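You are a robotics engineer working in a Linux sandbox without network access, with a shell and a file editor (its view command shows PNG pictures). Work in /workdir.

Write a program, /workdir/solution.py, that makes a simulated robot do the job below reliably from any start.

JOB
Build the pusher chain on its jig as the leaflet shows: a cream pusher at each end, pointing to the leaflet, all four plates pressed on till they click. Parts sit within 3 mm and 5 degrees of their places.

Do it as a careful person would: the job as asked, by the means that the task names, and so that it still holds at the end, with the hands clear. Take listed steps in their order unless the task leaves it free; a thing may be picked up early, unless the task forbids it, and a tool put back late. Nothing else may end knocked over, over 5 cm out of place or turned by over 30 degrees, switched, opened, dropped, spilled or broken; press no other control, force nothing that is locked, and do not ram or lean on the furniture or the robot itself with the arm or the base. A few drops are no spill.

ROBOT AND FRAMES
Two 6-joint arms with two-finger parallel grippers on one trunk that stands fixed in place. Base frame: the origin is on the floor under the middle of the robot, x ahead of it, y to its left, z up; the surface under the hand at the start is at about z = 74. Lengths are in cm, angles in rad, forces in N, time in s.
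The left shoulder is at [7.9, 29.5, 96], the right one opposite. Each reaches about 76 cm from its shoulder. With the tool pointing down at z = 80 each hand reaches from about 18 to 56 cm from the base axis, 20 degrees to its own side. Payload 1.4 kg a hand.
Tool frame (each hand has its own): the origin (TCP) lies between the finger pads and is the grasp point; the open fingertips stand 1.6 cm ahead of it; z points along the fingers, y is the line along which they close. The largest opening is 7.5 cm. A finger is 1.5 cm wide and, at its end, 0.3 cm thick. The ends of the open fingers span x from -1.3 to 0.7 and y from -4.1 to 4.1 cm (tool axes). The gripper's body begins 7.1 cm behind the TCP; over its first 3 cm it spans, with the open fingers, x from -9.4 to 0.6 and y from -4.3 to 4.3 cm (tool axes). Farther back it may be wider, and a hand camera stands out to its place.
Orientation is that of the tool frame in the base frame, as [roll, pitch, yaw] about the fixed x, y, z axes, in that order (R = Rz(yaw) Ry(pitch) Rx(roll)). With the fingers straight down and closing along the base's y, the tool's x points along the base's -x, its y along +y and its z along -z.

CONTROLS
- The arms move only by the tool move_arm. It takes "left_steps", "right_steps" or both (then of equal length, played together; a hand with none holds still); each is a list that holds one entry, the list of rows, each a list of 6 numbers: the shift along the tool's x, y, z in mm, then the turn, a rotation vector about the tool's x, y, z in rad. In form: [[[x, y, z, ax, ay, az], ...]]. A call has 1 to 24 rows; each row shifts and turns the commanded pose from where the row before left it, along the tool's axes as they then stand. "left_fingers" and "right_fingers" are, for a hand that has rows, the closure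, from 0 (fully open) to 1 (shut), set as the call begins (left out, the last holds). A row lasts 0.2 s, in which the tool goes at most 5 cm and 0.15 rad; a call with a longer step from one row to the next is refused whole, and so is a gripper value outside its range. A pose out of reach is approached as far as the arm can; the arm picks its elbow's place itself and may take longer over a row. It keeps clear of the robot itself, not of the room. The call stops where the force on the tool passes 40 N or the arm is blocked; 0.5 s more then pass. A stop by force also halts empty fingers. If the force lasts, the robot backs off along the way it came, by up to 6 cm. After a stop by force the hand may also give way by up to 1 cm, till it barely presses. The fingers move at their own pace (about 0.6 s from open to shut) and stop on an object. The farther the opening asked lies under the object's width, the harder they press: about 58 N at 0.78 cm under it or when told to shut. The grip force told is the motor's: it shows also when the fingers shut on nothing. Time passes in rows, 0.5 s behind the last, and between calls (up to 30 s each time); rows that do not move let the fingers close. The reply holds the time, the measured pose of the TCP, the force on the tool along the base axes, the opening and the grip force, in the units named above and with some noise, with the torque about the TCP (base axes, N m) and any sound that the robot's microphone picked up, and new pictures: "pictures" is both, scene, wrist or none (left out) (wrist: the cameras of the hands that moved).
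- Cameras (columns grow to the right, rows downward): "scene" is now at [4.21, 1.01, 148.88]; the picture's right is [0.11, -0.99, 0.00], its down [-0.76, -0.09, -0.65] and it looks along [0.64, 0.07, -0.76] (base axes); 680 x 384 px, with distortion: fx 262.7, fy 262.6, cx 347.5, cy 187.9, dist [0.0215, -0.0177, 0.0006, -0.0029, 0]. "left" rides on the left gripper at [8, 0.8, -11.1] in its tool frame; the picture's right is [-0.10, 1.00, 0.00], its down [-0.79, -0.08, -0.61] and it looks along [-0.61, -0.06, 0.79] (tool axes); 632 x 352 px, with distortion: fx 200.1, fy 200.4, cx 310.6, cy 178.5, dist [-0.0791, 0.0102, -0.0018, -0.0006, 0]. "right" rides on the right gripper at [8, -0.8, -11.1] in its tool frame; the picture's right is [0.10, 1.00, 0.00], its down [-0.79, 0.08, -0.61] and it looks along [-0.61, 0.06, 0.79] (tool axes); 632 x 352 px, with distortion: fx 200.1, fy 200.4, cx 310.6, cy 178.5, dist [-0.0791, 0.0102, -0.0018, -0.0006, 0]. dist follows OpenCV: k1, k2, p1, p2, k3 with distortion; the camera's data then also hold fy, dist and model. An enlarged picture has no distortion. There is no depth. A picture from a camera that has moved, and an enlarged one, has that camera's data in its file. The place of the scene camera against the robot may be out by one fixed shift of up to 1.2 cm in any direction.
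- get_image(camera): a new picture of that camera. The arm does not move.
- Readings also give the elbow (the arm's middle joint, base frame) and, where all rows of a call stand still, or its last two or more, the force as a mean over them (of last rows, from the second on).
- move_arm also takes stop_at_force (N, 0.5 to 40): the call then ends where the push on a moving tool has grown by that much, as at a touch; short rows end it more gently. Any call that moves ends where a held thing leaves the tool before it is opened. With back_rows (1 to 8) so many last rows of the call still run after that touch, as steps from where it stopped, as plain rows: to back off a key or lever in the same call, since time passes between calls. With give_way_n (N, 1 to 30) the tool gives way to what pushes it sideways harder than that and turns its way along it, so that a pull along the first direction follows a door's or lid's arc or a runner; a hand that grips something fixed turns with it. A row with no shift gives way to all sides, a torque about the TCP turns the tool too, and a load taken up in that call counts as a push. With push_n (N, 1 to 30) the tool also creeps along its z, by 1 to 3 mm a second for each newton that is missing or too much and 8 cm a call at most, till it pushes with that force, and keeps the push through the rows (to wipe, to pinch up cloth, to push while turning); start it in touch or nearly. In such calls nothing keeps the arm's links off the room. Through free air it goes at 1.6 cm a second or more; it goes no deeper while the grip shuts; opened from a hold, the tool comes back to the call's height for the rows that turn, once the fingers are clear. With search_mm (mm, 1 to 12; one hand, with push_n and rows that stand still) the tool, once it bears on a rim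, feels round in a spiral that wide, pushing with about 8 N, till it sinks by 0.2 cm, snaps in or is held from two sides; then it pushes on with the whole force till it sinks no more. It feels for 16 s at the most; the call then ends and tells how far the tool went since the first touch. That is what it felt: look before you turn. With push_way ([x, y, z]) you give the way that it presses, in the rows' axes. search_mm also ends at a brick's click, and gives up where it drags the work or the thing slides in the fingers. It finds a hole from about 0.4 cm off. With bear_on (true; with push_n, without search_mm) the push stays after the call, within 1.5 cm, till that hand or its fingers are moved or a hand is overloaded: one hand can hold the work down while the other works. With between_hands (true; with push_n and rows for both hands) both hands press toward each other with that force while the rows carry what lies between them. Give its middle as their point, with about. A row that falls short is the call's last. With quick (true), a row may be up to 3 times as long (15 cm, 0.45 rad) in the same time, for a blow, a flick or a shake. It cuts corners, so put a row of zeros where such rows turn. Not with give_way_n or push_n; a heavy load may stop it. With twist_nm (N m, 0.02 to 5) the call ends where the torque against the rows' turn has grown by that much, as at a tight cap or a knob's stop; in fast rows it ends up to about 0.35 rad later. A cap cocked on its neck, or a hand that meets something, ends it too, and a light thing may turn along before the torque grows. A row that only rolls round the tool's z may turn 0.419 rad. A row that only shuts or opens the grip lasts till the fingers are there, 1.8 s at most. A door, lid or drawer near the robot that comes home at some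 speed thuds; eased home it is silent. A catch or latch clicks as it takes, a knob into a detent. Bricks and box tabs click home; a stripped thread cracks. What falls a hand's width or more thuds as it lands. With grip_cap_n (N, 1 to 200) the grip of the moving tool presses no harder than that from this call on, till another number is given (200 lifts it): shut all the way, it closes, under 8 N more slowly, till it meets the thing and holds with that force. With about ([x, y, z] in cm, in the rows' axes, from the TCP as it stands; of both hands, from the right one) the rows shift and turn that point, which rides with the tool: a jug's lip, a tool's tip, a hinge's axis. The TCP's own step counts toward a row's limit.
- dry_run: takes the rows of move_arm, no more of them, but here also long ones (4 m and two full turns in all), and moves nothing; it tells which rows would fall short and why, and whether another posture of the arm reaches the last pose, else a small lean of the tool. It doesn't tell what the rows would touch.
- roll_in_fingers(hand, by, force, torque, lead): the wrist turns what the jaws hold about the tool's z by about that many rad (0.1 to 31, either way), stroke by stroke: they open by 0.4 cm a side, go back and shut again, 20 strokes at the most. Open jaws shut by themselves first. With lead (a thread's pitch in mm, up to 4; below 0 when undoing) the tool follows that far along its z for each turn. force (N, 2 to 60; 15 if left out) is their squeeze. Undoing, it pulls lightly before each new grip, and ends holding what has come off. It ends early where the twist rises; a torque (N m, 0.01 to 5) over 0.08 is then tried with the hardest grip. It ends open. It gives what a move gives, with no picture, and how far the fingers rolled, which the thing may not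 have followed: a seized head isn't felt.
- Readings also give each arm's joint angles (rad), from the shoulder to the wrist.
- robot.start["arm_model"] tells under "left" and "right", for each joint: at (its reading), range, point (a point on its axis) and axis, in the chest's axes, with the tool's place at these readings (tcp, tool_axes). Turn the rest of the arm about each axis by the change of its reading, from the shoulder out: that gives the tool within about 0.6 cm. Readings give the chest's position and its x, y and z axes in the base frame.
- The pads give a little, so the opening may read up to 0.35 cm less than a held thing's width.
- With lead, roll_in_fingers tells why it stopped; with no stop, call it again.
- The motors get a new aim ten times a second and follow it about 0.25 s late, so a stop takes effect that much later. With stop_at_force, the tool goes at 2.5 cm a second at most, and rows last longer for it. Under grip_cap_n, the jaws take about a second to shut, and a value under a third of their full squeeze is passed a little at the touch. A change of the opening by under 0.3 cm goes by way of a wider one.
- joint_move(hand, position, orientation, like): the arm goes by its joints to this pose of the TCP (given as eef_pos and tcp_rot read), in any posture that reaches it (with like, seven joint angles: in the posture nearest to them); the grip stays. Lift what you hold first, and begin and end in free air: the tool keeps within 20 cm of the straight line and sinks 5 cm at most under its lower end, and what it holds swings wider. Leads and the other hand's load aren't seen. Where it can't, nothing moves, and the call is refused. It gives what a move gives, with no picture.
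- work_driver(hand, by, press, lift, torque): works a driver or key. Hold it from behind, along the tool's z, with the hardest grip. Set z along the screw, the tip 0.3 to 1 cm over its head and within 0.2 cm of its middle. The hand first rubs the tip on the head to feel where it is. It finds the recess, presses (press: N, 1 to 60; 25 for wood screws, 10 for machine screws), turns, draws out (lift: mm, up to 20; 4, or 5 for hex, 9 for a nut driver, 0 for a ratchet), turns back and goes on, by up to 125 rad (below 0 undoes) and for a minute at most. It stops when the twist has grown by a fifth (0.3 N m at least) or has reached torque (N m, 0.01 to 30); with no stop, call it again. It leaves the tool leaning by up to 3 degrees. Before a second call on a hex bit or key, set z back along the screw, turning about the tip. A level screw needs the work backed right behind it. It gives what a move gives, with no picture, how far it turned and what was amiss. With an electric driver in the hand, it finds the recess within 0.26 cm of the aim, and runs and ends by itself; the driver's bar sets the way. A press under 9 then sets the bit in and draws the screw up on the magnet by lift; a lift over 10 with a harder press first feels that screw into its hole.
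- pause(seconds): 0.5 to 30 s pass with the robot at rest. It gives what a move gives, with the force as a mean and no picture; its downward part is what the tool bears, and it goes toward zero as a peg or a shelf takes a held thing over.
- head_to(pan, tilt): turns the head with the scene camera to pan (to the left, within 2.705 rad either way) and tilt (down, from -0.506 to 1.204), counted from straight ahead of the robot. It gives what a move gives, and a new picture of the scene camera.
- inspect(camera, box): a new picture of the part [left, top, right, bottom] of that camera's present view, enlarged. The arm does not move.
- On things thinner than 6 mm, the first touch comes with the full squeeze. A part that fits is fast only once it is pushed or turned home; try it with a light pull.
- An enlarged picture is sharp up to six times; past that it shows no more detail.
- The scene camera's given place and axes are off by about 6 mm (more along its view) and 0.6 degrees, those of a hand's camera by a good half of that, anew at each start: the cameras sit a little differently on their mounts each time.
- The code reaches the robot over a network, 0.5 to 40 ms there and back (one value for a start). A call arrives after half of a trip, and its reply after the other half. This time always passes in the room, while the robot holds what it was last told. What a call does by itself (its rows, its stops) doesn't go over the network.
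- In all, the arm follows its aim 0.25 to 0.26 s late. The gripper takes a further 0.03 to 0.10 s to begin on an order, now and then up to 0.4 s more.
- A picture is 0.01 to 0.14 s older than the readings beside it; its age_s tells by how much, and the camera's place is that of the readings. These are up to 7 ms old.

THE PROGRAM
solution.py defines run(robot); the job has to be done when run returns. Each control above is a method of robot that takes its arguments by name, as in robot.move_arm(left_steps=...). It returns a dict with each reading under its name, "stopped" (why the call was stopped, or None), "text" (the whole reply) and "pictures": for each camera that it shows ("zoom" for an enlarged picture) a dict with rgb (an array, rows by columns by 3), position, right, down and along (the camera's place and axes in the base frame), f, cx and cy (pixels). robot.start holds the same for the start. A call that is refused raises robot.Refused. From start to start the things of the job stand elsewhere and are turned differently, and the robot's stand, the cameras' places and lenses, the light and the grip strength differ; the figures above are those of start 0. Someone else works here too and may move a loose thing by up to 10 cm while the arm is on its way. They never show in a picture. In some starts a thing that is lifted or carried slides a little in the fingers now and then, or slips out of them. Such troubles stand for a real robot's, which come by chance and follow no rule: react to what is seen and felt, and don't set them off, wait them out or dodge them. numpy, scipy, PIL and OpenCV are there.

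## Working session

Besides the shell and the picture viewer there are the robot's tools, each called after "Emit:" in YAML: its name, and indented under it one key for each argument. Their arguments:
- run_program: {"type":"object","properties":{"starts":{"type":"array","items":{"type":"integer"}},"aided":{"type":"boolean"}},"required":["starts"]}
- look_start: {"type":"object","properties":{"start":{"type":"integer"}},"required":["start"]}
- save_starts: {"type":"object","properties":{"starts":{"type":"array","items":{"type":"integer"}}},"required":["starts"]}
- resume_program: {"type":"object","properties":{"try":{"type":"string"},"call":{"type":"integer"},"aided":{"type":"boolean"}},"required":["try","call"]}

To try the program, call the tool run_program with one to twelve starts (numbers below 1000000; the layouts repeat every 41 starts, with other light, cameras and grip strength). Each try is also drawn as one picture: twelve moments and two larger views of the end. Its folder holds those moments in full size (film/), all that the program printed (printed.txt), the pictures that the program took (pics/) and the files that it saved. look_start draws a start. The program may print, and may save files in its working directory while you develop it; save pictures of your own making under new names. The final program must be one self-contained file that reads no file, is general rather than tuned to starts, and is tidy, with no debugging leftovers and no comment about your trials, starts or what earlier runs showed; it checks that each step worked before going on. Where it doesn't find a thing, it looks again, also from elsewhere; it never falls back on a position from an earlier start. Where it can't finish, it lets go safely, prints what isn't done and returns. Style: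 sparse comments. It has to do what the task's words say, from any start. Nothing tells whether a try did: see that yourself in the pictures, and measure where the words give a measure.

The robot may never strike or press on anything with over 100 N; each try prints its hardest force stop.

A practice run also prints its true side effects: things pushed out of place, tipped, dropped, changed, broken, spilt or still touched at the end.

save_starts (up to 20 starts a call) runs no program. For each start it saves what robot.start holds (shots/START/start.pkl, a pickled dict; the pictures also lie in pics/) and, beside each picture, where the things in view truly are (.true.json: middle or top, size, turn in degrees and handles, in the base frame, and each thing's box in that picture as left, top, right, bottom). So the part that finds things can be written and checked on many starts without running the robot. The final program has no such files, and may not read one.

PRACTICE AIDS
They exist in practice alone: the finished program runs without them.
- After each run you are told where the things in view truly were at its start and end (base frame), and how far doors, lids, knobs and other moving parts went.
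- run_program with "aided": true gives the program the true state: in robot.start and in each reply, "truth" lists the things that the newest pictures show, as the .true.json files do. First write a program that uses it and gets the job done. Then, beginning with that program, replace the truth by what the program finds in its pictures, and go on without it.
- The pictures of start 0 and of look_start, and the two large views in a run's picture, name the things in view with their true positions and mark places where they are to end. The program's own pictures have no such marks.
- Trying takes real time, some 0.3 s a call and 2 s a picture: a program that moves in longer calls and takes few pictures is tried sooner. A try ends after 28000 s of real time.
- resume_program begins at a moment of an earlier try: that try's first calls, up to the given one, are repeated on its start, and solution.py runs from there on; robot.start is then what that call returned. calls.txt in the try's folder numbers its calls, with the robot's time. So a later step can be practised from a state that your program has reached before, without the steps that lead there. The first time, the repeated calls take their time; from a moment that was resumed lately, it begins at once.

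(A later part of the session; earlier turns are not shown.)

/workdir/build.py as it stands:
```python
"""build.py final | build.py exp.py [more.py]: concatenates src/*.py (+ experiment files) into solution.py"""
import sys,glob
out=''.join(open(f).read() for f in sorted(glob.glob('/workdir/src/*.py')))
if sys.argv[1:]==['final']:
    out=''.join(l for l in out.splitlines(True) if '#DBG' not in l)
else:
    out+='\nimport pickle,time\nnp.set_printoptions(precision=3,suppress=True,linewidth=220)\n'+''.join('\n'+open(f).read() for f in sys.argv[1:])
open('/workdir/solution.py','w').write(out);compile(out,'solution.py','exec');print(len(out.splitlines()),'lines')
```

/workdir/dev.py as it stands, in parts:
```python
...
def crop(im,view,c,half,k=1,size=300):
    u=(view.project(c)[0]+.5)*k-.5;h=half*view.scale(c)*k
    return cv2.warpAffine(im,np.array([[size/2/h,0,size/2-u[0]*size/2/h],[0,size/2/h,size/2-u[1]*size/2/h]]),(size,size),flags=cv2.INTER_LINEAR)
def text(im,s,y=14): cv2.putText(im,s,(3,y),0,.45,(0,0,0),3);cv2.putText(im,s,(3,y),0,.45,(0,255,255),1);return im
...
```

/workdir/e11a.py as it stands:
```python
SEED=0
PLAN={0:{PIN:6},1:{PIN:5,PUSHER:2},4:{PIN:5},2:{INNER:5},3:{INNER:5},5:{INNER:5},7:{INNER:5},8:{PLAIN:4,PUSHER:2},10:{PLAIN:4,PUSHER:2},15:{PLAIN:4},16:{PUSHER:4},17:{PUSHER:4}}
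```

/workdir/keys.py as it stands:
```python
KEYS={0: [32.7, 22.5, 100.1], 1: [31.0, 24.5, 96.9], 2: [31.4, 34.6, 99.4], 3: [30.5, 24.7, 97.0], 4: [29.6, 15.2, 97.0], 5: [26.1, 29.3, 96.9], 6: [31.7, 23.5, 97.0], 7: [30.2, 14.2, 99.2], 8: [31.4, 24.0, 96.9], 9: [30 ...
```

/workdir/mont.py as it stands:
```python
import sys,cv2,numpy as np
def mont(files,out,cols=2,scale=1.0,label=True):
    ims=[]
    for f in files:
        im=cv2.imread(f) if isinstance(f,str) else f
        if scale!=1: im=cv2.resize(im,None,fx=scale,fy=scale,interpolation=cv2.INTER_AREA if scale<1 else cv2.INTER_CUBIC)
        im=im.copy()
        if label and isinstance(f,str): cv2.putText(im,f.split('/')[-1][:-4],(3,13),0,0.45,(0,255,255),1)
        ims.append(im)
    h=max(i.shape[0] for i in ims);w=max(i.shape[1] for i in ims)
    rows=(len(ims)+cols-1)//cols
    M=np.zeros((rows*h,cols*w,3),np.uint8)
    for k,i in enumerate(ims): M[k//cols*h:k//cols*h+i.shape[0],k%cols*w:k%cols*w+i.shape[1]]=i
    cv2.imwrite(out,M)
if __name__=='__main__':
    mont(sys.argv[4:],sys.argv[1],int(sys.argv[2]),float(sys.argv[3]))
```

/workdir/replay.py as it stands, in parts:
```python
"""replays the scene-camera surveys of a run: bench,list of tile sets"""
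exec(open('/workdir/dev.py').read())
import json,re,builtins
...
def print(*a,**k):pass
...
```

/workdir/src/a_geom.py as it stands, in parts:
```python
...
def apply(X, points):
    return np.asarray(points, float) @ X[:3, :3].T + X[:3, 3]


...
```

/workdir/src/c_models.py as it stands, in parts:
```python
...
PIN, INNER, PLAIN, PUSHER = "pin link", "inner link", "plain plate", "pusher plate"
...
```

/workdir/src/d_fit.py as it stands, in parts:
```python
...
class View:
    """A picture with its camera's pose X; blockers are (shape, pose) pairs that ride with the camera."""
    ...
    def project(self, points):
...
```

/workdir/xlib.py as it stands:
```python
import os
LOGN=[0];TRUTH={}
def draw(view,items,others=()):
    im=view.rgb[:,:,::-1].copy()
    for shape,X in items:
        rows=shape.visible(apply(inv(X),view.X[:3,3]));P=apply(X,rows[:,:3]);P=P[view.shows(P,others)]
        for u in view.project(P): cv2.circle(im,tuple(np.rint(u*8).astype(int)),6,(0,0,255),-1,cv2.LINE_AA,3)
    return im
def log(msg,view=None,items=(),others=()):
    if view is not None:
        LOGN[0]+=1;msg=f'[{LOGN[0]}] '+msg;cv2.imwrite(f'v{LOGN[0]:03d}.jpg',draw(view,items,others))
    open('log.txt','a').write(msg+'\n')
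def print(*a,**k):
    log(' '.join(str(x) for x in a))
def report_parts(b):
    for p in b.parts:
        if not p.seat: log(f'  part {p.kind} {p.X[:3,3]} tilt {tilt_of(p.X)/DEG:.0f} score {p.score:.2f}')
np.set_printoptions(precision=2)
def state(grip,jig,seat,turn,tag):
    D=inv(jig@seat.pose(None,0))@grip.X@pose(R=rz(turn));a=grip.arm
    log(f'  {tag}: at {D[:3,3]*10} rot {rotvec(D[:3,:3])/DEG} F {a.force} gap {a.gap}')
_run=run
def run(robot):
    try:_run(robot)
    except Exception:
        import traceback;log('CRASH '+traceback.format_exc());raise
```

Emit:
run_program:
  starts: [0,1,2,3,4,5,7,8,10,15,16,17]
  aided: true

```text
start 0: the program ran to its end; ended at 1087 s after 822 calls; force stops 0; side effects: none; picture: runs/021_start0/film.png
truly, at the start (base frame, cm): pin link middle [31.7, 25.1, 75.4], turned 135.0 degrees; inner link middle [47.7, -40.1, 74.9], turned 69.0 degrees; pin link middle [46.0, 16.8, 75.4], turned 84.0 degrees; inner link middle [44.2, -21.2, 74.9], turned -47.0 degrees; pin link middle [38.1, 37.5, 75.4], turned -14.0 degrees; inner link middle [54.1, -23.8, 74.9], turned 153.0 degrees; pin link middle [62.4, 34.4, 75.4], turned -69.0 degrees; inner link middle [32.9, -39.9, 74.9], turned -83.0 degrees; pusher plate middle [39.3, 4.0, 76.3], turned -90.0 degrees; plain plate middle [32.1, 6.8, 74.2], turned 69.0 degrees; plain plate middle [45.8, -10.8, 75.1], turned 177.0 degrees; pusher plate middle [37.5, -8.5, 76.2], turned 21.0 degrees
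truly, at the end (base frame, cm): pin link middle [52.5, 12.5, 76.6], turned 91.0 degrees; inner link middle [52.5, -12.5, 76.4], turned -90.0 degrees; pin link middle [52.5, 5.4, 76.6], turned 90.0 degrees; inner link middle [52.5, -5.4, 76.4], turned -89.0 degrees; pin link middle [52.5, -1.8, 76.6], turned -90.0 degrees; inner link middle [52.6, 8.9, 76.4], turned -90.0 degrees; pin link middle [52.5, -9.0, 76.6], turned -90.0 degrees; inner link middle [52.5, 1.8, 76.4], turned -91.0 degrees; pusher plate middle [55.3, 12.5, 78.0], turned -89.0 degrees; plain plate middle [52.5, 5.4, 77.5], turned 89.0 degrees; plain plate middle [52.5, -1.8, 77.5], turned 90.0 degrees; pusher plate middle [55.3, -8.9, 78.0], turned -90.0 degrees

start 1: the program ran to its end; ended at 1589 s after 1255 calls; force stops 0; side effects: none; picture: runs/021_start1/film.png
truly, at the start (base frame, cm): pin link middle [30.5, 27.5, 75.4], turned -104.0 degrees; inner link middle [51.0, -34.7, 74.9], turned -44.0 degrees; pin link middle [55.3, 29.2, 75.4], turned 170.0 degrees; inner link middle [45.4, -25.3, 74.9], turned 156.0 degrees; pin link middle [34.3, 43.2, 75.4], turned 80.0 degrees; inner link middle [47.7, -19.2, 74.9], turned 28.0 degrees; pin link middle [46.4, 43.0, 75.4], turned 45.0 degrees; inner link middle [39.1, -13.6, 74.9], turned -66.0 degrees; pusher plate middle [31.5, 8.9, 75.3], turned 91.0 degrees; plain plate middle [29.4, 14.2, 75.3], turned 178.0 degrees; plain plate middle [31.1, -18.1, 74.2], turned 75.0 degrees; pusher plate middle [33.6, 0.2, 76.1], turned 18.0 degrees
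truly, at the end (base frame, cm): pin link middle [47.5, 10.4, 76.6], turned -90.0 degrees; inner link middle [47.5, 6.8, 76.4], turned 90.0 degrees; pin link middle [47.5, -4.0, 76.6], turned -90.0 degrees; inner link middle [47.5, -7.5, 76.4], turned -90.0 degrees; pin link middle [47.5, 17.5, 76.6], turned 91.0 degrees; inner link middle [47.6, 13.9, 76.4], turned 89.0 degrees; pin link middle [47.5, 3.2, 76.6], turned 90.0 degrees; inner link middle [47.6, -0.4, 76.4], turned 90.0 degrees; pusher plate middle [50.3, 17.6, 78.0], turned -89.0 degrees; plain plate middle [47.5, 10.4, 77.5], turned -90.0 degrees; plain plate middle [47.5, 3.2, 77.5], turned 90.0 degrees; pusher plate middle [50.4, -4.0, 78.0], turned -90.0 degrees

start 2: the program ran to its end; ended at 1422 s after 1067 calls; force stops 0; side effects: none; picture: runs/021_start2/film.png
truly, at the start (base frame, cm): pin link middle [35.6, 33.9, 75.4], turned -106.0 degrees; inner link middle [52.1, -34.2, 74.9], turned 73.0 degrees; pin link middle [54.9, 35.8, 75.4], turned 143.0 degrees; inner link middle [41.1, -23.9, 74.9], turned -124.0 degrees; pin link middle [65.7, 11.1, 75.4], turned 177.0 degrees; inner link middle [41.3, -35.4, 74.9], turned -178.0 degrees; pin link middle [42.4, 47.5, 75.4], turned 48.0 degrees; inner link middle [52.5, -18.2, 74.9], turned 1.0 degrees; pusher plate middle [30.7, 5.8, 74.8], turned 33.0 degrees; plain plate middle [39.4, 22.3, 74.2], turned 0.0 degrees; plain plate middle [52.7, -4.8, 75.6], turned 37.0 degrees; pusher plate middle [35.8, -4.8, 76.3], turned -32.0 degrees
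truly, at the end (base frame, cm): pin link middle [52.6, 17.5, 76.6], turned -90.0 degrees; inner link middle [52.5, 6.8, 76.4], turned 90.0 degrees; pin link middle [52.5, 3.2, 76.6], turned 90.0 degrees; inner link middle [52.5, -0.4, 76.4], turned 90.0 degrees; pin link middle [52.5, -4.0, 76.6], turned -90.0 degrees; inner link middle [52.5, -7.6, 76.4], turned 90.0 degrees; pin link middle [52.5, 10.3, 76.6], turned 90.0 degrees; inner link middle [52.5, 13.9, 76.4], turned 90.0 degrees; pusher plate middle [55.3, -4.0, 78.0], turned -90.0 degrees; plain plate middle [52.5, 10.3, 77.5], turned 90.0 degrees; plain plate middle [52.5, 3.2, 77.5], turned 90.0 degrees; pusher plate middle [55.4, 17.5, 78.0], turned -90.0 degrees

start 3: the program ran to its end; ended at 1495 s after 938 calls; force stops 0; side effects: none; picture: runs/021_start3/film.png
truly, at the start (base frame, cm): pin link middle [62.9, 25.6, 75.4], turned 148.0 degrees; inner link middle [45.6, -19.0, 74.9], turned -165.0 degrees; pin link middle [48.4, 21.2, 75.4], turned -86.0 degrees; inner link middle [55.5, -31.5, 74.9], turned 179.0 degrees; pin link middle [41.0, 25.6, 75.4], turned 74.0 degrees; inner link middle [44.7, -32.6, 74.9], turned 131.0 degrees; pin link middle [33.3, 40.5, 75.4], turned -9.0 degrees; inner link middle [38.4, -33.9, 74.9], turned -108.0 degrees; pusher plate middle [41.3, 8.1, 75.5], turned -72.0 degrees; plain plate middle [31.7, 18.7, 74.2], turned -73.0 degrees; plain plate middle [51.9, -10.0, 75.6], turned 85.0 degrees; pusher plate middle [39.5, -7.3, 75.8], turned -91.0 degrees
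truly, at the end (base frame, cm): pin link middle [52.5, -8.9, 76.6], turned 90.0 degrees; inner link middle [45.7, -15.4, 75.4], turned 180.0 degrees; pin link middle [52.5, -1.8, 76.6], turned -90.0 degrees; inner link middle [52.5, 8.9, 76.4], turned -90.0 degrees; pin link middle [52.5, 12.5, 76.6], turned 90.0 degrees; inner link middle [52.5, -5.3, 76.4], turned 89.0 degrees; pin link middle [52.5, 5.3, 76.6], turned -90.0 degrees; inner link middle [52.5, -12.5, 76.4], turned 91.0 degrees; pusher plate middle [41.3, 8.1, 75.5], turned -72.0 degrees; plain plate middle [31.7, 18.7, 74.2], turned -73.0 degrees; plain plate middle [55.2, -20.9, 74.2], turned 15.0 degrees; pusher plate middle [39.5, -7.3, 75.8], turned -91.0 degrees

start 4: the program ran to its end; ended at 1410 s after 1036 calls; force stops 0; side effects: none; picture: runs/021_start4/film.png
truly, at the start (base frame, cm): pin link middle [48.3, 23.0, 75.4], turned -57.0 degrees; inner link middle [42.8, -29.4, 74.9], turned 149.0 degrees; pin link middle [27.7, 30.2, 75.4], turned -40.0 degrees; inner link middle [26.2, -14.0, 74.9], turned 5.0 degrees; pin link middle [41.0, 29.6, 75.4], turned -179.0 degrees; inner link middle [46.8, -44.2, 74.9], turned -147.0 degrees; pin link middle [36.0, 14.3, 75.4], turned -146.0 degrees; inner link middle [49.6, -35.6, 74.9], turned 81.0 degrees; pusher plate middle [34.9, -0.5, 75.6], turned -166.0 degrees; plain plate middle [25.3, 12.2, 74.2], turned -99.0 degrees; plain plate middle [34.4, -17.0, 75.3], turned 141.0 degrees; pusher plate middle [27.5, -12.5, 76.1], turned -172.0 degrees
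truly, at the end (base frame, cm): pin link middle [47.5, 0.3, 76.6], turned -90.0 degrees; inner link middle [47.5, -10.4, 76.4], turned -90.0 degrees; pin link middle [47.5, -14.0, 76.6], turned 90.0 degrees; inner link middle [47.5, 3.9, 76.4], turned 90.0 degrees; pin link middle [47.5, 7.5, 76.6], turned 91.0 degrees; inner link middle [47.5, -3.2, 76.4], turned -90.0 degrees; pin link middle [47.5, -6.8, 76.6], turned -91.0 degrees; inner link middle [47.5, -17.6, 76.4], turned -90.0 degrees; pusher plate middle [50.4, 7.6, 78.0], turned -89.0 degrees; plain plate middle [47.5, -6.8, 77.5], turned -91.0 degrees; plain plate middle [47.5, 0.3, 77.5], turned 90.0 degrees; pusher plate middle [50.3, -14.0, 78.0], turned -90.0 degrees

start 5: the program ran to its end; ended at 1247 s after 935 calls; force stops 0; side effects: none; picture: runs/021_start5/film.png
truly, at the start (base frame, cm): pin link middle [26.2, 23.9, 75.4], turned 94.0 degrees; inner link middle [34.7, -34.4, 74.9], turned -43.0 degrees; pin link middle [22.1, 21.2, 75.4], turned -87.0 degrees; inner link middle [31.7, -18.7, 74.9], turned 12.0 degrees; pin link middle [32.8, 41.1, 75.4], turned -84.0 degrees; inner link middle [23.9, -39.1, 74.9], turned 108.0 degrees; pin link middle [38.1, 48.8, 75.4], turned 166.0 degrees; inner link middle [29.0, -26.3, 74.9], turned 49.0 degrees; pusher plate middle [42.5, 5.6, 76.1], turned -71.0 degrees; plain plate middle [43.9, 18.6, 75.6], turned -138.0 degrees; plain plate middle [44.3, -10.3, 75.6], turned 98.0 degrees; pusher plate middle [32.2, -2.2, 75.3], turned -75.0 degrees
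truly, at the end (base frame, cm): pin link middle [42.5, 3.2, 76.6], turned 90.0 degrees; inner link middle [42.5, -7.6, 76.4], turned -90.0 degrees; pin link middle [42.5, -4.0, 76.6], turned -90.0 degrees; inner link middle [42.5, -0.4, 76.4], turned 90.0 degrees; pin link middle [42.5, 17.5, 76.6], turned -90.0 degrees; inner link middle [42.6, 13.9, 76.4], turned 90.0 degrees; pin link middle [42.5, 10.3, 76.6], turned 90.0 degrees; inner link middle [42.5, 6.8, 76.4], turned 90.0 degrees; pusher plate middle [45.4, 17.5, 78.0], turned -90.0 degrees; plain plate middle [42.5, 10.3, 77.5], turned 89.0 degrees; plain plate middle [42.5, 3.2, 77.5], turned -90.0 degrees; pusher plate middle [45.3, -4.0, 78.0], turned -90.0 degrees

start 7: the program ran to its end; ended at 1096 s after 779 calls; force stops 0; side effects: none; picture: runs/021_start7/film.png
truly, at the start (base frame, cm): pin link middle [30.1, 22.5, 75.4], turned -16.0 degrees; inner link middle [40.3, -27.6, 74.9], turned 132.0 degrees; pin link middle [32.2, 43.6, 75.4], turned 159.0 degrees; inner link middle [28.8, -29.1, 74.9], turned 164.0 degrees; pin link middle [39.3, 29.4, 75.4], turned -163.0 degrees; inner link middle [47.4, -37.6, 74.9], turned 127.0 degrees; pin link middle [24.6, 16.5, 75.4], turned 87.0 degrees; inner link middle [35.2, -20.5, 74.9], turned -70.0 degrees; pusher plate middle [33.4, 2.1, 75.3], turned 110.0 degrees; plain plate middle [43.1, 3.7, 75.6], turned 117.0 degrees; plain plate middle [26.1, -18.6, 75.8], turned 58.0 degrees; pusher plate middle [41.1, -11.4, 76.1], turned -147.0 degrees; leaflet middle [62.1, -3.0, 87.3], turned -94.0 degrees
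truly, at the end (base frame, cm): pin link middle [42.6, 7.5, 76.6], turned 90.0 degrees; inner link middle [42.5, -17.5, 76.4], turned -89.0 degrees; pin link middle [42.5, -6.8, 76.6], turned 90.0 degrees; inner link middle [42.5, 3.9, 76.4], turned 90.0 degrees; pin link middle [42.5, 0.3, 76.6], turned -90.0 degrees; inner link middle [42.5, -3.2, 76.4], turned -91.0 degrees; pin link middle [42.5, -14.0, 76.6], turned 90.0 degrees; inner link middle [42.5, -10.4, 76.4], turned -90.0 degrees; pusher plate middle [45.4, 7.5, 78.0], turned -90.0 degrees; plain plate middle [42.5, 0.3, 77.5], turned 90.0 degrees; plain plate middle [42.5, -6.8, 77.5], turned 89.0 degrees; pusher plate middle [45.3, -14.0, 78.0], turned -90.0 degrees

start 8: the program ran to its end; ended at 1396 s after 1074 calls; force stops 0; side effects: none; picture: runs/021_start8/film.png
truly, at the start (base frame, cm): pin link middle [60.0, 41.3, 75.4], turned 95.0 degrees; inner link middle [44.9, -13.3, 74.9], turned 24.0 degrees; pin link middle [45.2, 24.7, 75.4], turned -160.0 degrees; inner link middle [38.8, -34.0, 74.9], turned -100.0 degrees; pin link middle [48.6, 35.8, 75.4], turned 56.0 degrees; inner link middle [33.8, -20.4, 74.9], turned 44.0 degrees; pin link middle [43.8, 43.1, 75.4], turned 1.0 degrees; inner link middle [55.6, -15.3, 74.9], turned 34.0 degrees; pusher plate middle [31.6, 4.9, 74.7], turned -27.0 degrees; plain plate middle [31.7, 18.9, 74.2], turned 69.0 degrees; plain plate middle [31.8, -13.7, 74.2], turned 101.0 degrees; pusher plate middle [31.9, -5.6, 75.4], turned 102.0 degrees
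truly, at the end (base frame, cm): pin link middle [52.5, -4.0, 76.6], turned 90.0 degrees; inner link middle [52.5, -0.4, 76.4], turned 90.0 degrees; pin link middle [52.5, 17.6, 76.6], turned -91.0 degrees; inner link middle [52.5, 14.0, 76.4], turned 90.0 degrees; pin link middle [52.5, 3.2, 76.6], turned 90.0 degrees; inner link middle [52.5, -7.6, 76.4], turned -91.0 degrees; pin link middle [52.5, 10.4, 76.6], turned -91.0 degrees; inner link middle [52.5, 6.8, 76.4], turned -90.0 degrees; pusher plate middle [55.4, -4.0, 78.0], turned -90.0 degrees; plain plate middle [52.5, 3.2, 77.5], turned 90.0 degrees; plain plate middle [52.5, 10.4, 77.5], turned 89.0 degrees; pusher plate middle [55.4, 17.5, 78.0], turned -91.0 degrees

start 10: the program ran to its end; ended at 2040 s after 1356 calls; force stops 0; side effects: none; picture: runs/021_start10/film.png
truly, at the start (base frame, cm): pin link middle [45.5, 31.1, 75.4], turned 25.0 degrees; inner link middle [46.2, -28.6, 74.9], turned 74.0 degrees; pin link middle [34.8, 23.3, 75.4], turned 52.0 degrees; inner link middle [38.2, -19.1, 74.9], turned -111.0 degrees; pin link middle [50.7, 38.6, 75.4], turned -80.0 degrees; inner link middle [45.4, -35.8, 74.9], turned 42.0 degrees; pin link middle [43.1, 38.1, 75.4], turned -45.0 degrees; inner link middle [55.6, -27.9, 74.9], turned -67.0 degrees; pusher plate middle [40.1, 11.2, 75.7], turned 118.0 degrees; plain plate middle [47.8, 12.7, 74.8], turned -90.0 degrees; plain plate middle [44.5, -8.9, 74.6], turned 170.0 degrees; pusher plate middle [35.2, -3.4, 75.5], turned 73.0 degrees
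truly, at the end (base frame, cm): pin link middle [52.5, 10.4, 76.6], turned 90.0 degrees; inner link middle [52.5, 13.9, 76.4], turned 90.0 degrees; pin link middle [52.5, 17.6, 76.6], turned 91.0 degrees; inner link middle [52.5, -7.6, 76.4], turned 91.0 degrees; pin link middle [52.5, 3.1, 76.6], turned -90.0 degrees; inner link middle [52.5, 6.8, 76.4], turned -89.0 degrees; pin link middle [52.5, -4.0, 76.6], turned -90.0 degrees; inner link middle [52.5, -0.4, 76.4], turned 88.0 degrees; pusher plate middle [40.1, 11.2, 75.7], turned 118.0 degrees; plain plate middle [52.5, 3.1, 77.5], turned 89.0 degrees; plain plate middle [52.5, 10.4, 77.5], turned -90.0 degrees; pusher plate middle [35.2, -3.4, 75.5], turned 73.0 degrees

start 15: the program ran to its end; ended at 1826 s after 1253 calls; force stops 0; side effects: none; picture: runs/021_start15/film.png
truly, at the start (base frame, cm): pin link middle [43.2, 23.7, 75.4], turned 111.0 degrees; inner link middle [47.9, -35.9, 74.9], turned 61.0 degrees; pin link middle [38.1, 34.7, 75.4], turned -163.0 degrees; inner link middle [56.0, -24.7, 74.9], turned -161.0 degrees; pin link middle [46.4, 13.7, 75.4], turned 32.0 degrees; inner link middle [46.8, -28.4, 74.9], turned -42.0 degrees; pin link middle [31.2, 8.0, 75.4], turned -169.0 degrees; inner link middle [38.4, -46.7, 74.9], turned -34.0 degrees; pusher plate middle [50.0, 3.3, 76.0], turned 23.0 degrees; plain plate middle [39.4, 13.3, 74.5], turned -90.0 degrees; plain plate middle [45.2, -16.7, 74.5], turned -140.0 degrees; pusher plate middle [46.7, -10.3, 75.0], turned -167.0 degrees; leaflet middle [75.4, -5.0, 87.3], turned -85.0 degrees
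truly, at the end (base frame, cm): pin link middle [52.3, 0.3, 76.8], turned 97.0 degrees; inner link middle [52.5, -17.6, 76.5], turned -91.0 degrees; pin link middle [52.5, -6.8, 76.7], turned -85.0 degrees; inner link middle [52.3, 3.9, 76.6], turned -97.0 degrees; pin link middle [52.6, 7.5, 76.6], turned 89.0 degrees; inner link middle [52.6, -10.4, 76.5], turned -91.0 degrees; pin link middle [52.6, -14.0, 76.6], turned 89.0 degrees; inner link middle [52.5, -3.3, 76.6], turned -92.0 degrees; pusher plate middle [53.6, 19.2, 74.7], turned -15.0 degrees; plain plate middle [54.2, 0.5, 75.6], turned 92.0 degrees; plain plate middle [52.7, -6.8, 77.8], turned -85.0 degrees; pusher plate middle [46.7, -10.3, 75.0], turned -167.0 degrees

start 16: the program ran to its end; ended at 1254 s after 939 calls; force stops 0; side effects: none; picture: runs/021_start16/film.png
truly, at the start (base frame, cm): pin link middle [36.8, 36.6, 75.4], turned 25.0 degrees; inner link middle [28.2, -22.7, 74.9], turned -113.0 degrees; pin link middle [41.9, 50.4, 75.4], turned 48.0 degrees; inner link middle [59.4, -34.4, 74.9], turned 32.0 degrees; pin link middle [36.7, 29.5, 75.4], turned 18.0 degrees; inner link middle [57.8, -17.1, 74.9], turned -4.0 degrees; pin link middle [50.7, 45.9, 75.4], turned 52.0 degrees; inner link middle [40.9, -25.1, 74.9], turned -101.0 degrees; pusher plate middle [41.1, 15.5, 75.4], turned -46.0 degrees; plain plate middle [29.5, 19.1, 75.6], turned 141.0 degrees; plain plate middle [37.1, -11.4, 74.6], turned -6.0 degrees; pusher plate middle [27.6, 1.5, 75.2], turned 9.0 degrees; leaflet middle [69.1, 16.8, 87.3], turned -82.0 degrees
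truly, at the end (base frame, cm): pin link middle [47.5, 10.3, 76.6], turned -91.0 degrees; inner link middle [47.5, -7.5, 76.4], turned -90.0 degrees; pin link middle [47.5, -4.0, 76.6], turned 90.0 degrees; inner link middle [47.5, 6.7, 76.4], turned 90.0 degrees; pin link middle [47.5, 17.5, 76.6], turned 90.0 degrees; inner link middle [47.6, 13.9, 76.4], turned 89.0 degrees; pin link middle [47.5, 3.2, 76.6], turned 90.0 degrees; inner link middle [47.5, -0.4, 76.4], turned 90.0 degrees; pusher plate middle [50.4, 17.5, 78.0], turned -90.0 degrees; plain plate middle [47.5, 10.3, 77.5], turned -91.0 degrees; plain plate middle [47.5, 3.2, 77.5], turned -90.0 degrees; pusher plate middle [50.3, -3.9, 78.0], turned -90.0 degrees

start 17: the program ran to its end; ended at 1001 s after 767 calls; force stops 0; side effects: none; picture: runs/021_start17/film.png
truly, at the start (base frame, cm): pin link middle [37.4, 48.5, 75.4], turned -118.0 degrees; inner link middle [47.4, -27.4, 74.9], turned -83.0 degrees; pin link middle [30.1, 28.8, 75.4], turned -23.0 degrees; inner link middle [34.8, -16.5, 74.9], turned 60.0 degrees; pin link middle [21.7, 27.0, 75.4], turned 174.0 degrees; inner link middle [50.7, -19.6, 74.9], turned -104.0 degrees; pin link middle [39.1, 40.8, 75.4], turned -60.0 degrees; inner link middle [35.3, -22.3, 74.9], turned -171.0 degrees; pusher plate middle [29.3, 9.0, 76.3], turned -90.0 degrees; plain plate middle [28.8, 16.9, 75.3], turned -90.0 degrees; plain plate middle [44.8, 1.8, 75.5], turned -77.0 degrees; pusher plate middle [29.5, -2.2, 75.8], turned -92.0 degrees
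truly, at the end (base frame, cm): pin link middle [42.5, 3.2, 76.6], turned -90.0 degrees; inner link middle [42.5, 13.9, 76.4], turned -90.0 degrees; pin link middle [42.6, 17.5, 76.6], turned -90.0 degrees; inner link middle [42.5, -7.6, 76.4], turned 89.0 degrees; pin link middle [42.5, -4.0, 76.6], turned 90.0 degrees; inner link middle [42.5, -0.4, 76.4], turned -89.0 degrees; pin link middle [42.5, 10.4, 76.6], turned -90.0 degrees; inner link middle [42.5, 6.8, 76.4], turned -90.0 degrees; pusher plate middle [45.4, 17.5, 78.0], turned -90.0 degrees; plain plate middle [42.5, 3.2, 77.5], turned -90.0 degrees; plain plate middle [42.5, 10.4, 77.5], turned -90.0 degrees; pusher plate middle [45.4, -4.0, 78.0], turned -90.0 degrees
```

```bash
cd /workdir; for f in runs/021_*/log.txt; do echo "== $f"; grep -E 'DROP|Setback|NOT SEAT|STOP|CRASH|Not done|AGAIN|chain is built|blocked' $f | grep -v 'Setback: the held thing left' | sed 's/ at \[.*//' | cut -c1-110 | uniq -c | sed 's/^ *1 //' | tr '\n' ';' | cut -c1-1500; echo; done
```

```text
== runs/021_start0/log.txt
DROP 1 pin link h1;NOT SEATED;The chain is built, and all four plates have clicked.;

== runs/021_start1/log.txt
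DROP 1 pin link h1;NOT SEATED;Setback: one pin link is not where it was seen;DROP 2 pin link carry;NOT SEATED;STOP stopped in row 1 (left hand): the arm was blocked; the commanded pose is now the measured one [0.17 0.75 ;NOT SEATED;Setback: the left arm fell short: stopped in row 1 (left hand): the arm was blocked; the commanded pose is now;DROP 3 pin link h1;NOT SEATED;DROP 4 pin link carry;NOT SEATED;DROP 5 pin link carry;NOT SEATED;STOP stopped in row 1 (left hand): the arm was blocked; the commanded pose is now the measured one [0.28 0.95 ;NOT SEATED;Setback: the left arm fell short: stopped in row 1 (left hand): the arm was blocked; the commanded pose is now;DROP 6 pusher plate carry;NOT SEATED;The chain is built, and all four plates have clicked.;

== runs/021_start10/log.txt
DROP 1 plain plate carry;NOT SEATED;blocked [1.14 0.33 3.2 ];Setback: the fingers do not get round the plain plate;DROP 2 plain plate carry;DROP 3 plain plate h1;NOT SEATED;      2 Setback: one plain plate is not where it was seen;   AGAIN check;Setback: the plain plate does not sit in the fingers as it should;Setback: no plain plate is to be found within reach;DROP 4 plain plate h1;      2 NOT SEATED;Setback: the plain plate has not clicked;      2 Setback: no plain plate is to be found within reach;Setback: one plain plate is not where it was seen;     10 Setback: no plain plate is to be found within reach;Not done: plain plate 2, pusher plate 1, pusher plate 2;

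== runs/021_start15/log.txt
DROP 1 plain plate h1;NOT SEATED;Setback: the fingers have missed the plain plate;Setback: one plain plate is not where it was seen;DROP 2 plain plate carry;NOT SEATED;DROP 3 plain plate carry;NOT SEATED;   AGAIN examine;NOT SEATED;Setback: the hand's camera does not make out the jig;   AGAIN examine;NOT SEATED;Setback: the hand's camera does not make out the jig;DROP 4 plain plate h1;NOT SEATED;Setback: no plain plate is to be found within reach;      2 Setback: one plain plate is not where it was seen;     12 Setback: no plain plate is to be found within reach;Not done: plain plate 1, plain plate 2, pusher plate 1, pusher plate 2;

== runs/021_start16/log.txt
blocked [-0.84 -3.01 -2.68];Setback: the fingers do not get round the plain plate;DROP 1 pusher plate h1;NOT SEATED;The chain is built, and all four plates have clicked.;

== runs/021_start17/log.txt
DROP 1 pusher plate h1;NOT SEATED;The chain is built, and all four plates have clicked.;

== runs/021_start2/log.txt
   AGAIN check;Setback: the pin link does not sit in the fingers as it should;DROP 1 inner link carry;NOT SEATED;DROP 2 inner link carry;NOT SEATED;DROP 3 inner link carry;NOT SEATED;DROP 4 inner link h1;NOT SEATED;Setback: no hand can get at one inner link;DROP 5 inner link h2;NOT SEATED;The chain is built, and all four plates have clicked.;

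== runs/021_start3/log.txt
DROP 1 inner link carry;NOT SEATED;DROP 2 inner link h1;NOT SEATED;     21 Setback: no inner link is to be found within reach;Not done: inner link 2, plain plate 1, plain plate 2, pusher plate 1, pusher plate 2;

== runs/021_start4/log.txt
DROP 1 pin link h2;NOT SEATED;DROP 2 pin link h2;NOT SEATED;DROP 3 pin link h1;NOT SEATED;DROP 4 pin link carry;NOT SEATED;DROP 5 pin link h2;NOT SEATED;The chain is built, and all four plates have clicked.;

== runs/021_start5/log.txt
DROP 1 inner link h1;NOT SEATED;DROP 2 inner link h1;NOT SEATED;The chain is built, and all four plates have clicked.;

== runs/021_start7/log.txt
DROP 1 inner link h1;NOT SEATED;DROP 2 inner link h1;NOT SEATED;The chain is built, and all four plates have clicked.;

== runs/021_start8/log.txt
Setback: one inner link is not where it was seen;DROP 1 plain plate carry;DROP 2 plain plate h2;NOT SEATED;      3 Setback: one plain plate is not where it was seen;DROP 3 pusher plate h1;NOT SEATED;The chain is built, and all four plates have clicked.;
```

```bash
cd /workdir; cat > /tmp/dv.py <<'EOF'
exec(open('/workdir/dev.py').read())
import re,builtins;print=builtins.print
ims=[]
for d in sorted(glob.glob(f'/workdir/runs/{sys.argv[1]}_start*')):
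    L=open(d+'/log.txt').read()
    for m in re.finditer(r'DROP (\d+) (\w+ \w+) (\w+) at \[([^\]]*)\].*?TRUTH ([^\n]*)\n\[(\d+)\] after drop',L,re.S):
        D=pickle.load(open(f'{d}/drop{m[1]}.pkl','rb'));at=np.array(m[4].split(),float)
        ts=[t for t in D['truth'] if t['name']==m[2]]
        seated=[apply(D['jig'],(x,0,0)) for k,x in D['seated'] if k==m[2]]
        ts=[t for t in ts if not any(np.linalg.norm(np.subtract(t['centre'],s)[:2]-(2.8*(m[2]==PUSHER),0))<1.6 and t['tilt']<3 for s in seated)] or ts
        t=min(ts,key=lambda t:np.linalg.norm(np.subtract(t['centre'],at)[:2]))
        c=np.array(t['centre']);views=[View(p) for p,b in D['tiles']]
        v=max(views,key=lambda v:min((v.project(c)[0]).min(),(v.size-v.project(c)[0]).min()))
        im=crop(v.rgb[:,:,::-1].copy(),v,c,5.5,size=190)
        text(im,f"{d.split('start')[1]}.{m[1]} {m[2].split()[0]} {m[3]} t{t['tilt']:.0f}");text(im,f"z{c[2]}",184);ims.append(im)
print(len(ims));mont(ims,'/tmp/m.png',8)
EOF
python /tmp/dv.py 021
```

```text
36
```

View /tmp/m.png

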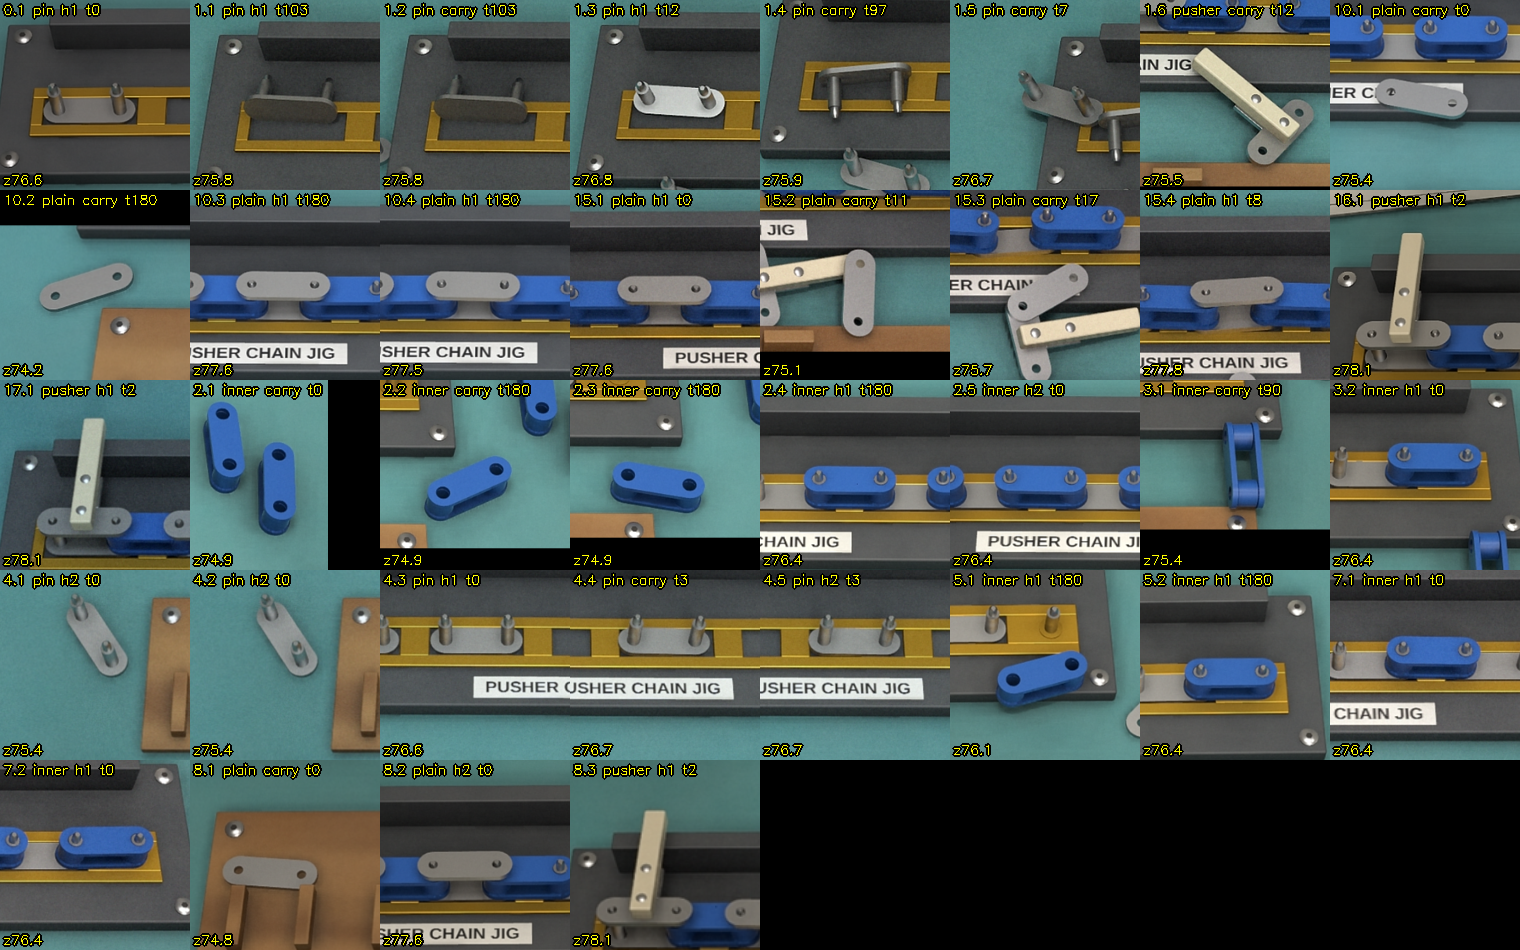

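```bash
cd /workdir && ls && wc -l src/*.py && cat build.py && cat xlib.py
```

```text
bak
bodyd.pkl
build.py
bundle.py
cal.pkl
calp.pkl
dev.py
e1.py
e10.py
e11.py
e11a.py
e2.py
e3.py
e4.py
e5.py
e6.py
e7.py
e8.py
e9.py
ed.py
exp_base.py
exp_lib.py
fake.py
geo.py
jigs.pkl
keys.py
kin.py
lin.pkl
mont.py
pics
replay.py
runs
shots
solution.py
src
start0
surv0.pkl
surv1.pkl
survey.py
t1.py
t10.py
t11.py
t12.py
t13.py
t14.py
t15.py
t16.py
t2.py
t3.py
t4.py
t5.py
t6.py
t7.py
t8.py
t9.py
tmp
xlib.py
   98 src/a_geom.py
  134 src/b_shapes.py
   41 src/c_gripper.py
   66 src/c_kin.py
   99 src/c_models.py
  170 src/d_fit.py
   58 src/e_detect.py
   61 src/f_model.py
   73 src/g_terrain.py
  195 src/h_arm.py
   99 src/i_grasp.py
  148 src/j_scene.py
  170 src/k_bench.py
  142 src/l_plan.py
  274 src/m_work.py
   97 src/n_job.py
 1925 total
"""build.py final | build.py exp.py [more.py]: concatenates src/*.py (+ experiment files) into solution.py"""
import sys,glob
out=''.join(open(f).read() for f in sorted(glob.glob('/workdir/src/*.py')))
if sys.argv[1:]==['final']:
    out=''.join(l for l in out.splitlines(True) if '#DBG' not in l)
else:
    out+='\nimport pickle,time\nnp.set_printoptions(precision=3,suppress=True,linewidth=220)\n'+''.join('\n'+open(f).read() for f in sys.argv[1:])
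open('/workdir/solution.py','w').write(out);compile(out,'solution.py','exec');print(len(out.splitlines()),'lines')
import os
LOGN=[0];TRUTH={}
def draw(view,items,others=()):
    im=view.rgb[:,:,::-1].copy()
    for shape,X in items:
        rows=shape.visible(apply(inv(X),view.X[:3,3]));P=apply(X,rows[:,:3]);P=P[view.shows(P,others)]
        for u in view.project(P): cv2.circle(im,tuple(np.rint(u*8).astype(int)),6,(0,0,255),-1,cv2.LINE_AA,3)
    return im
def log(msg,view=None,items=(),others=()):
    if view is not None:
        LOGN[0]+=1;msg=f'[{LOGN[0]}] '+msg;cv2.imwrite(f'v{LOGN[0]:03d}.jpg',draw(view,items,others))
    open('log.txt','a').write(msg+'\n')
def print(*a,**k):
    log(' '.join(str(x) for x in a))
def report_parts(b):
    for p in b.parts:
        if not p.seat: log(f'  part {p.kind} {p.X[:3,3]} tilt {tilt_of(p.X)/DEG:.0f} score {p.score:.2f}')
np.set_printoptions(precision=2)
def state(grip,jig,seat,turn,tag):
    D=inv(jig@seat.pose(None,0))@grip.X@pose(R=rz(turn));a=grip.arm
    log(f'  {tag}: at {D[:3,3]*10} rot {rotvec(D[:3,:3])/DEG} F {a.force} gap {a.gap}')
_run=run
def run(robot):
    try:_run(robot)
    except Exception:
        import traceback;log('CRASH '+traceback.format_exc());raise
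```

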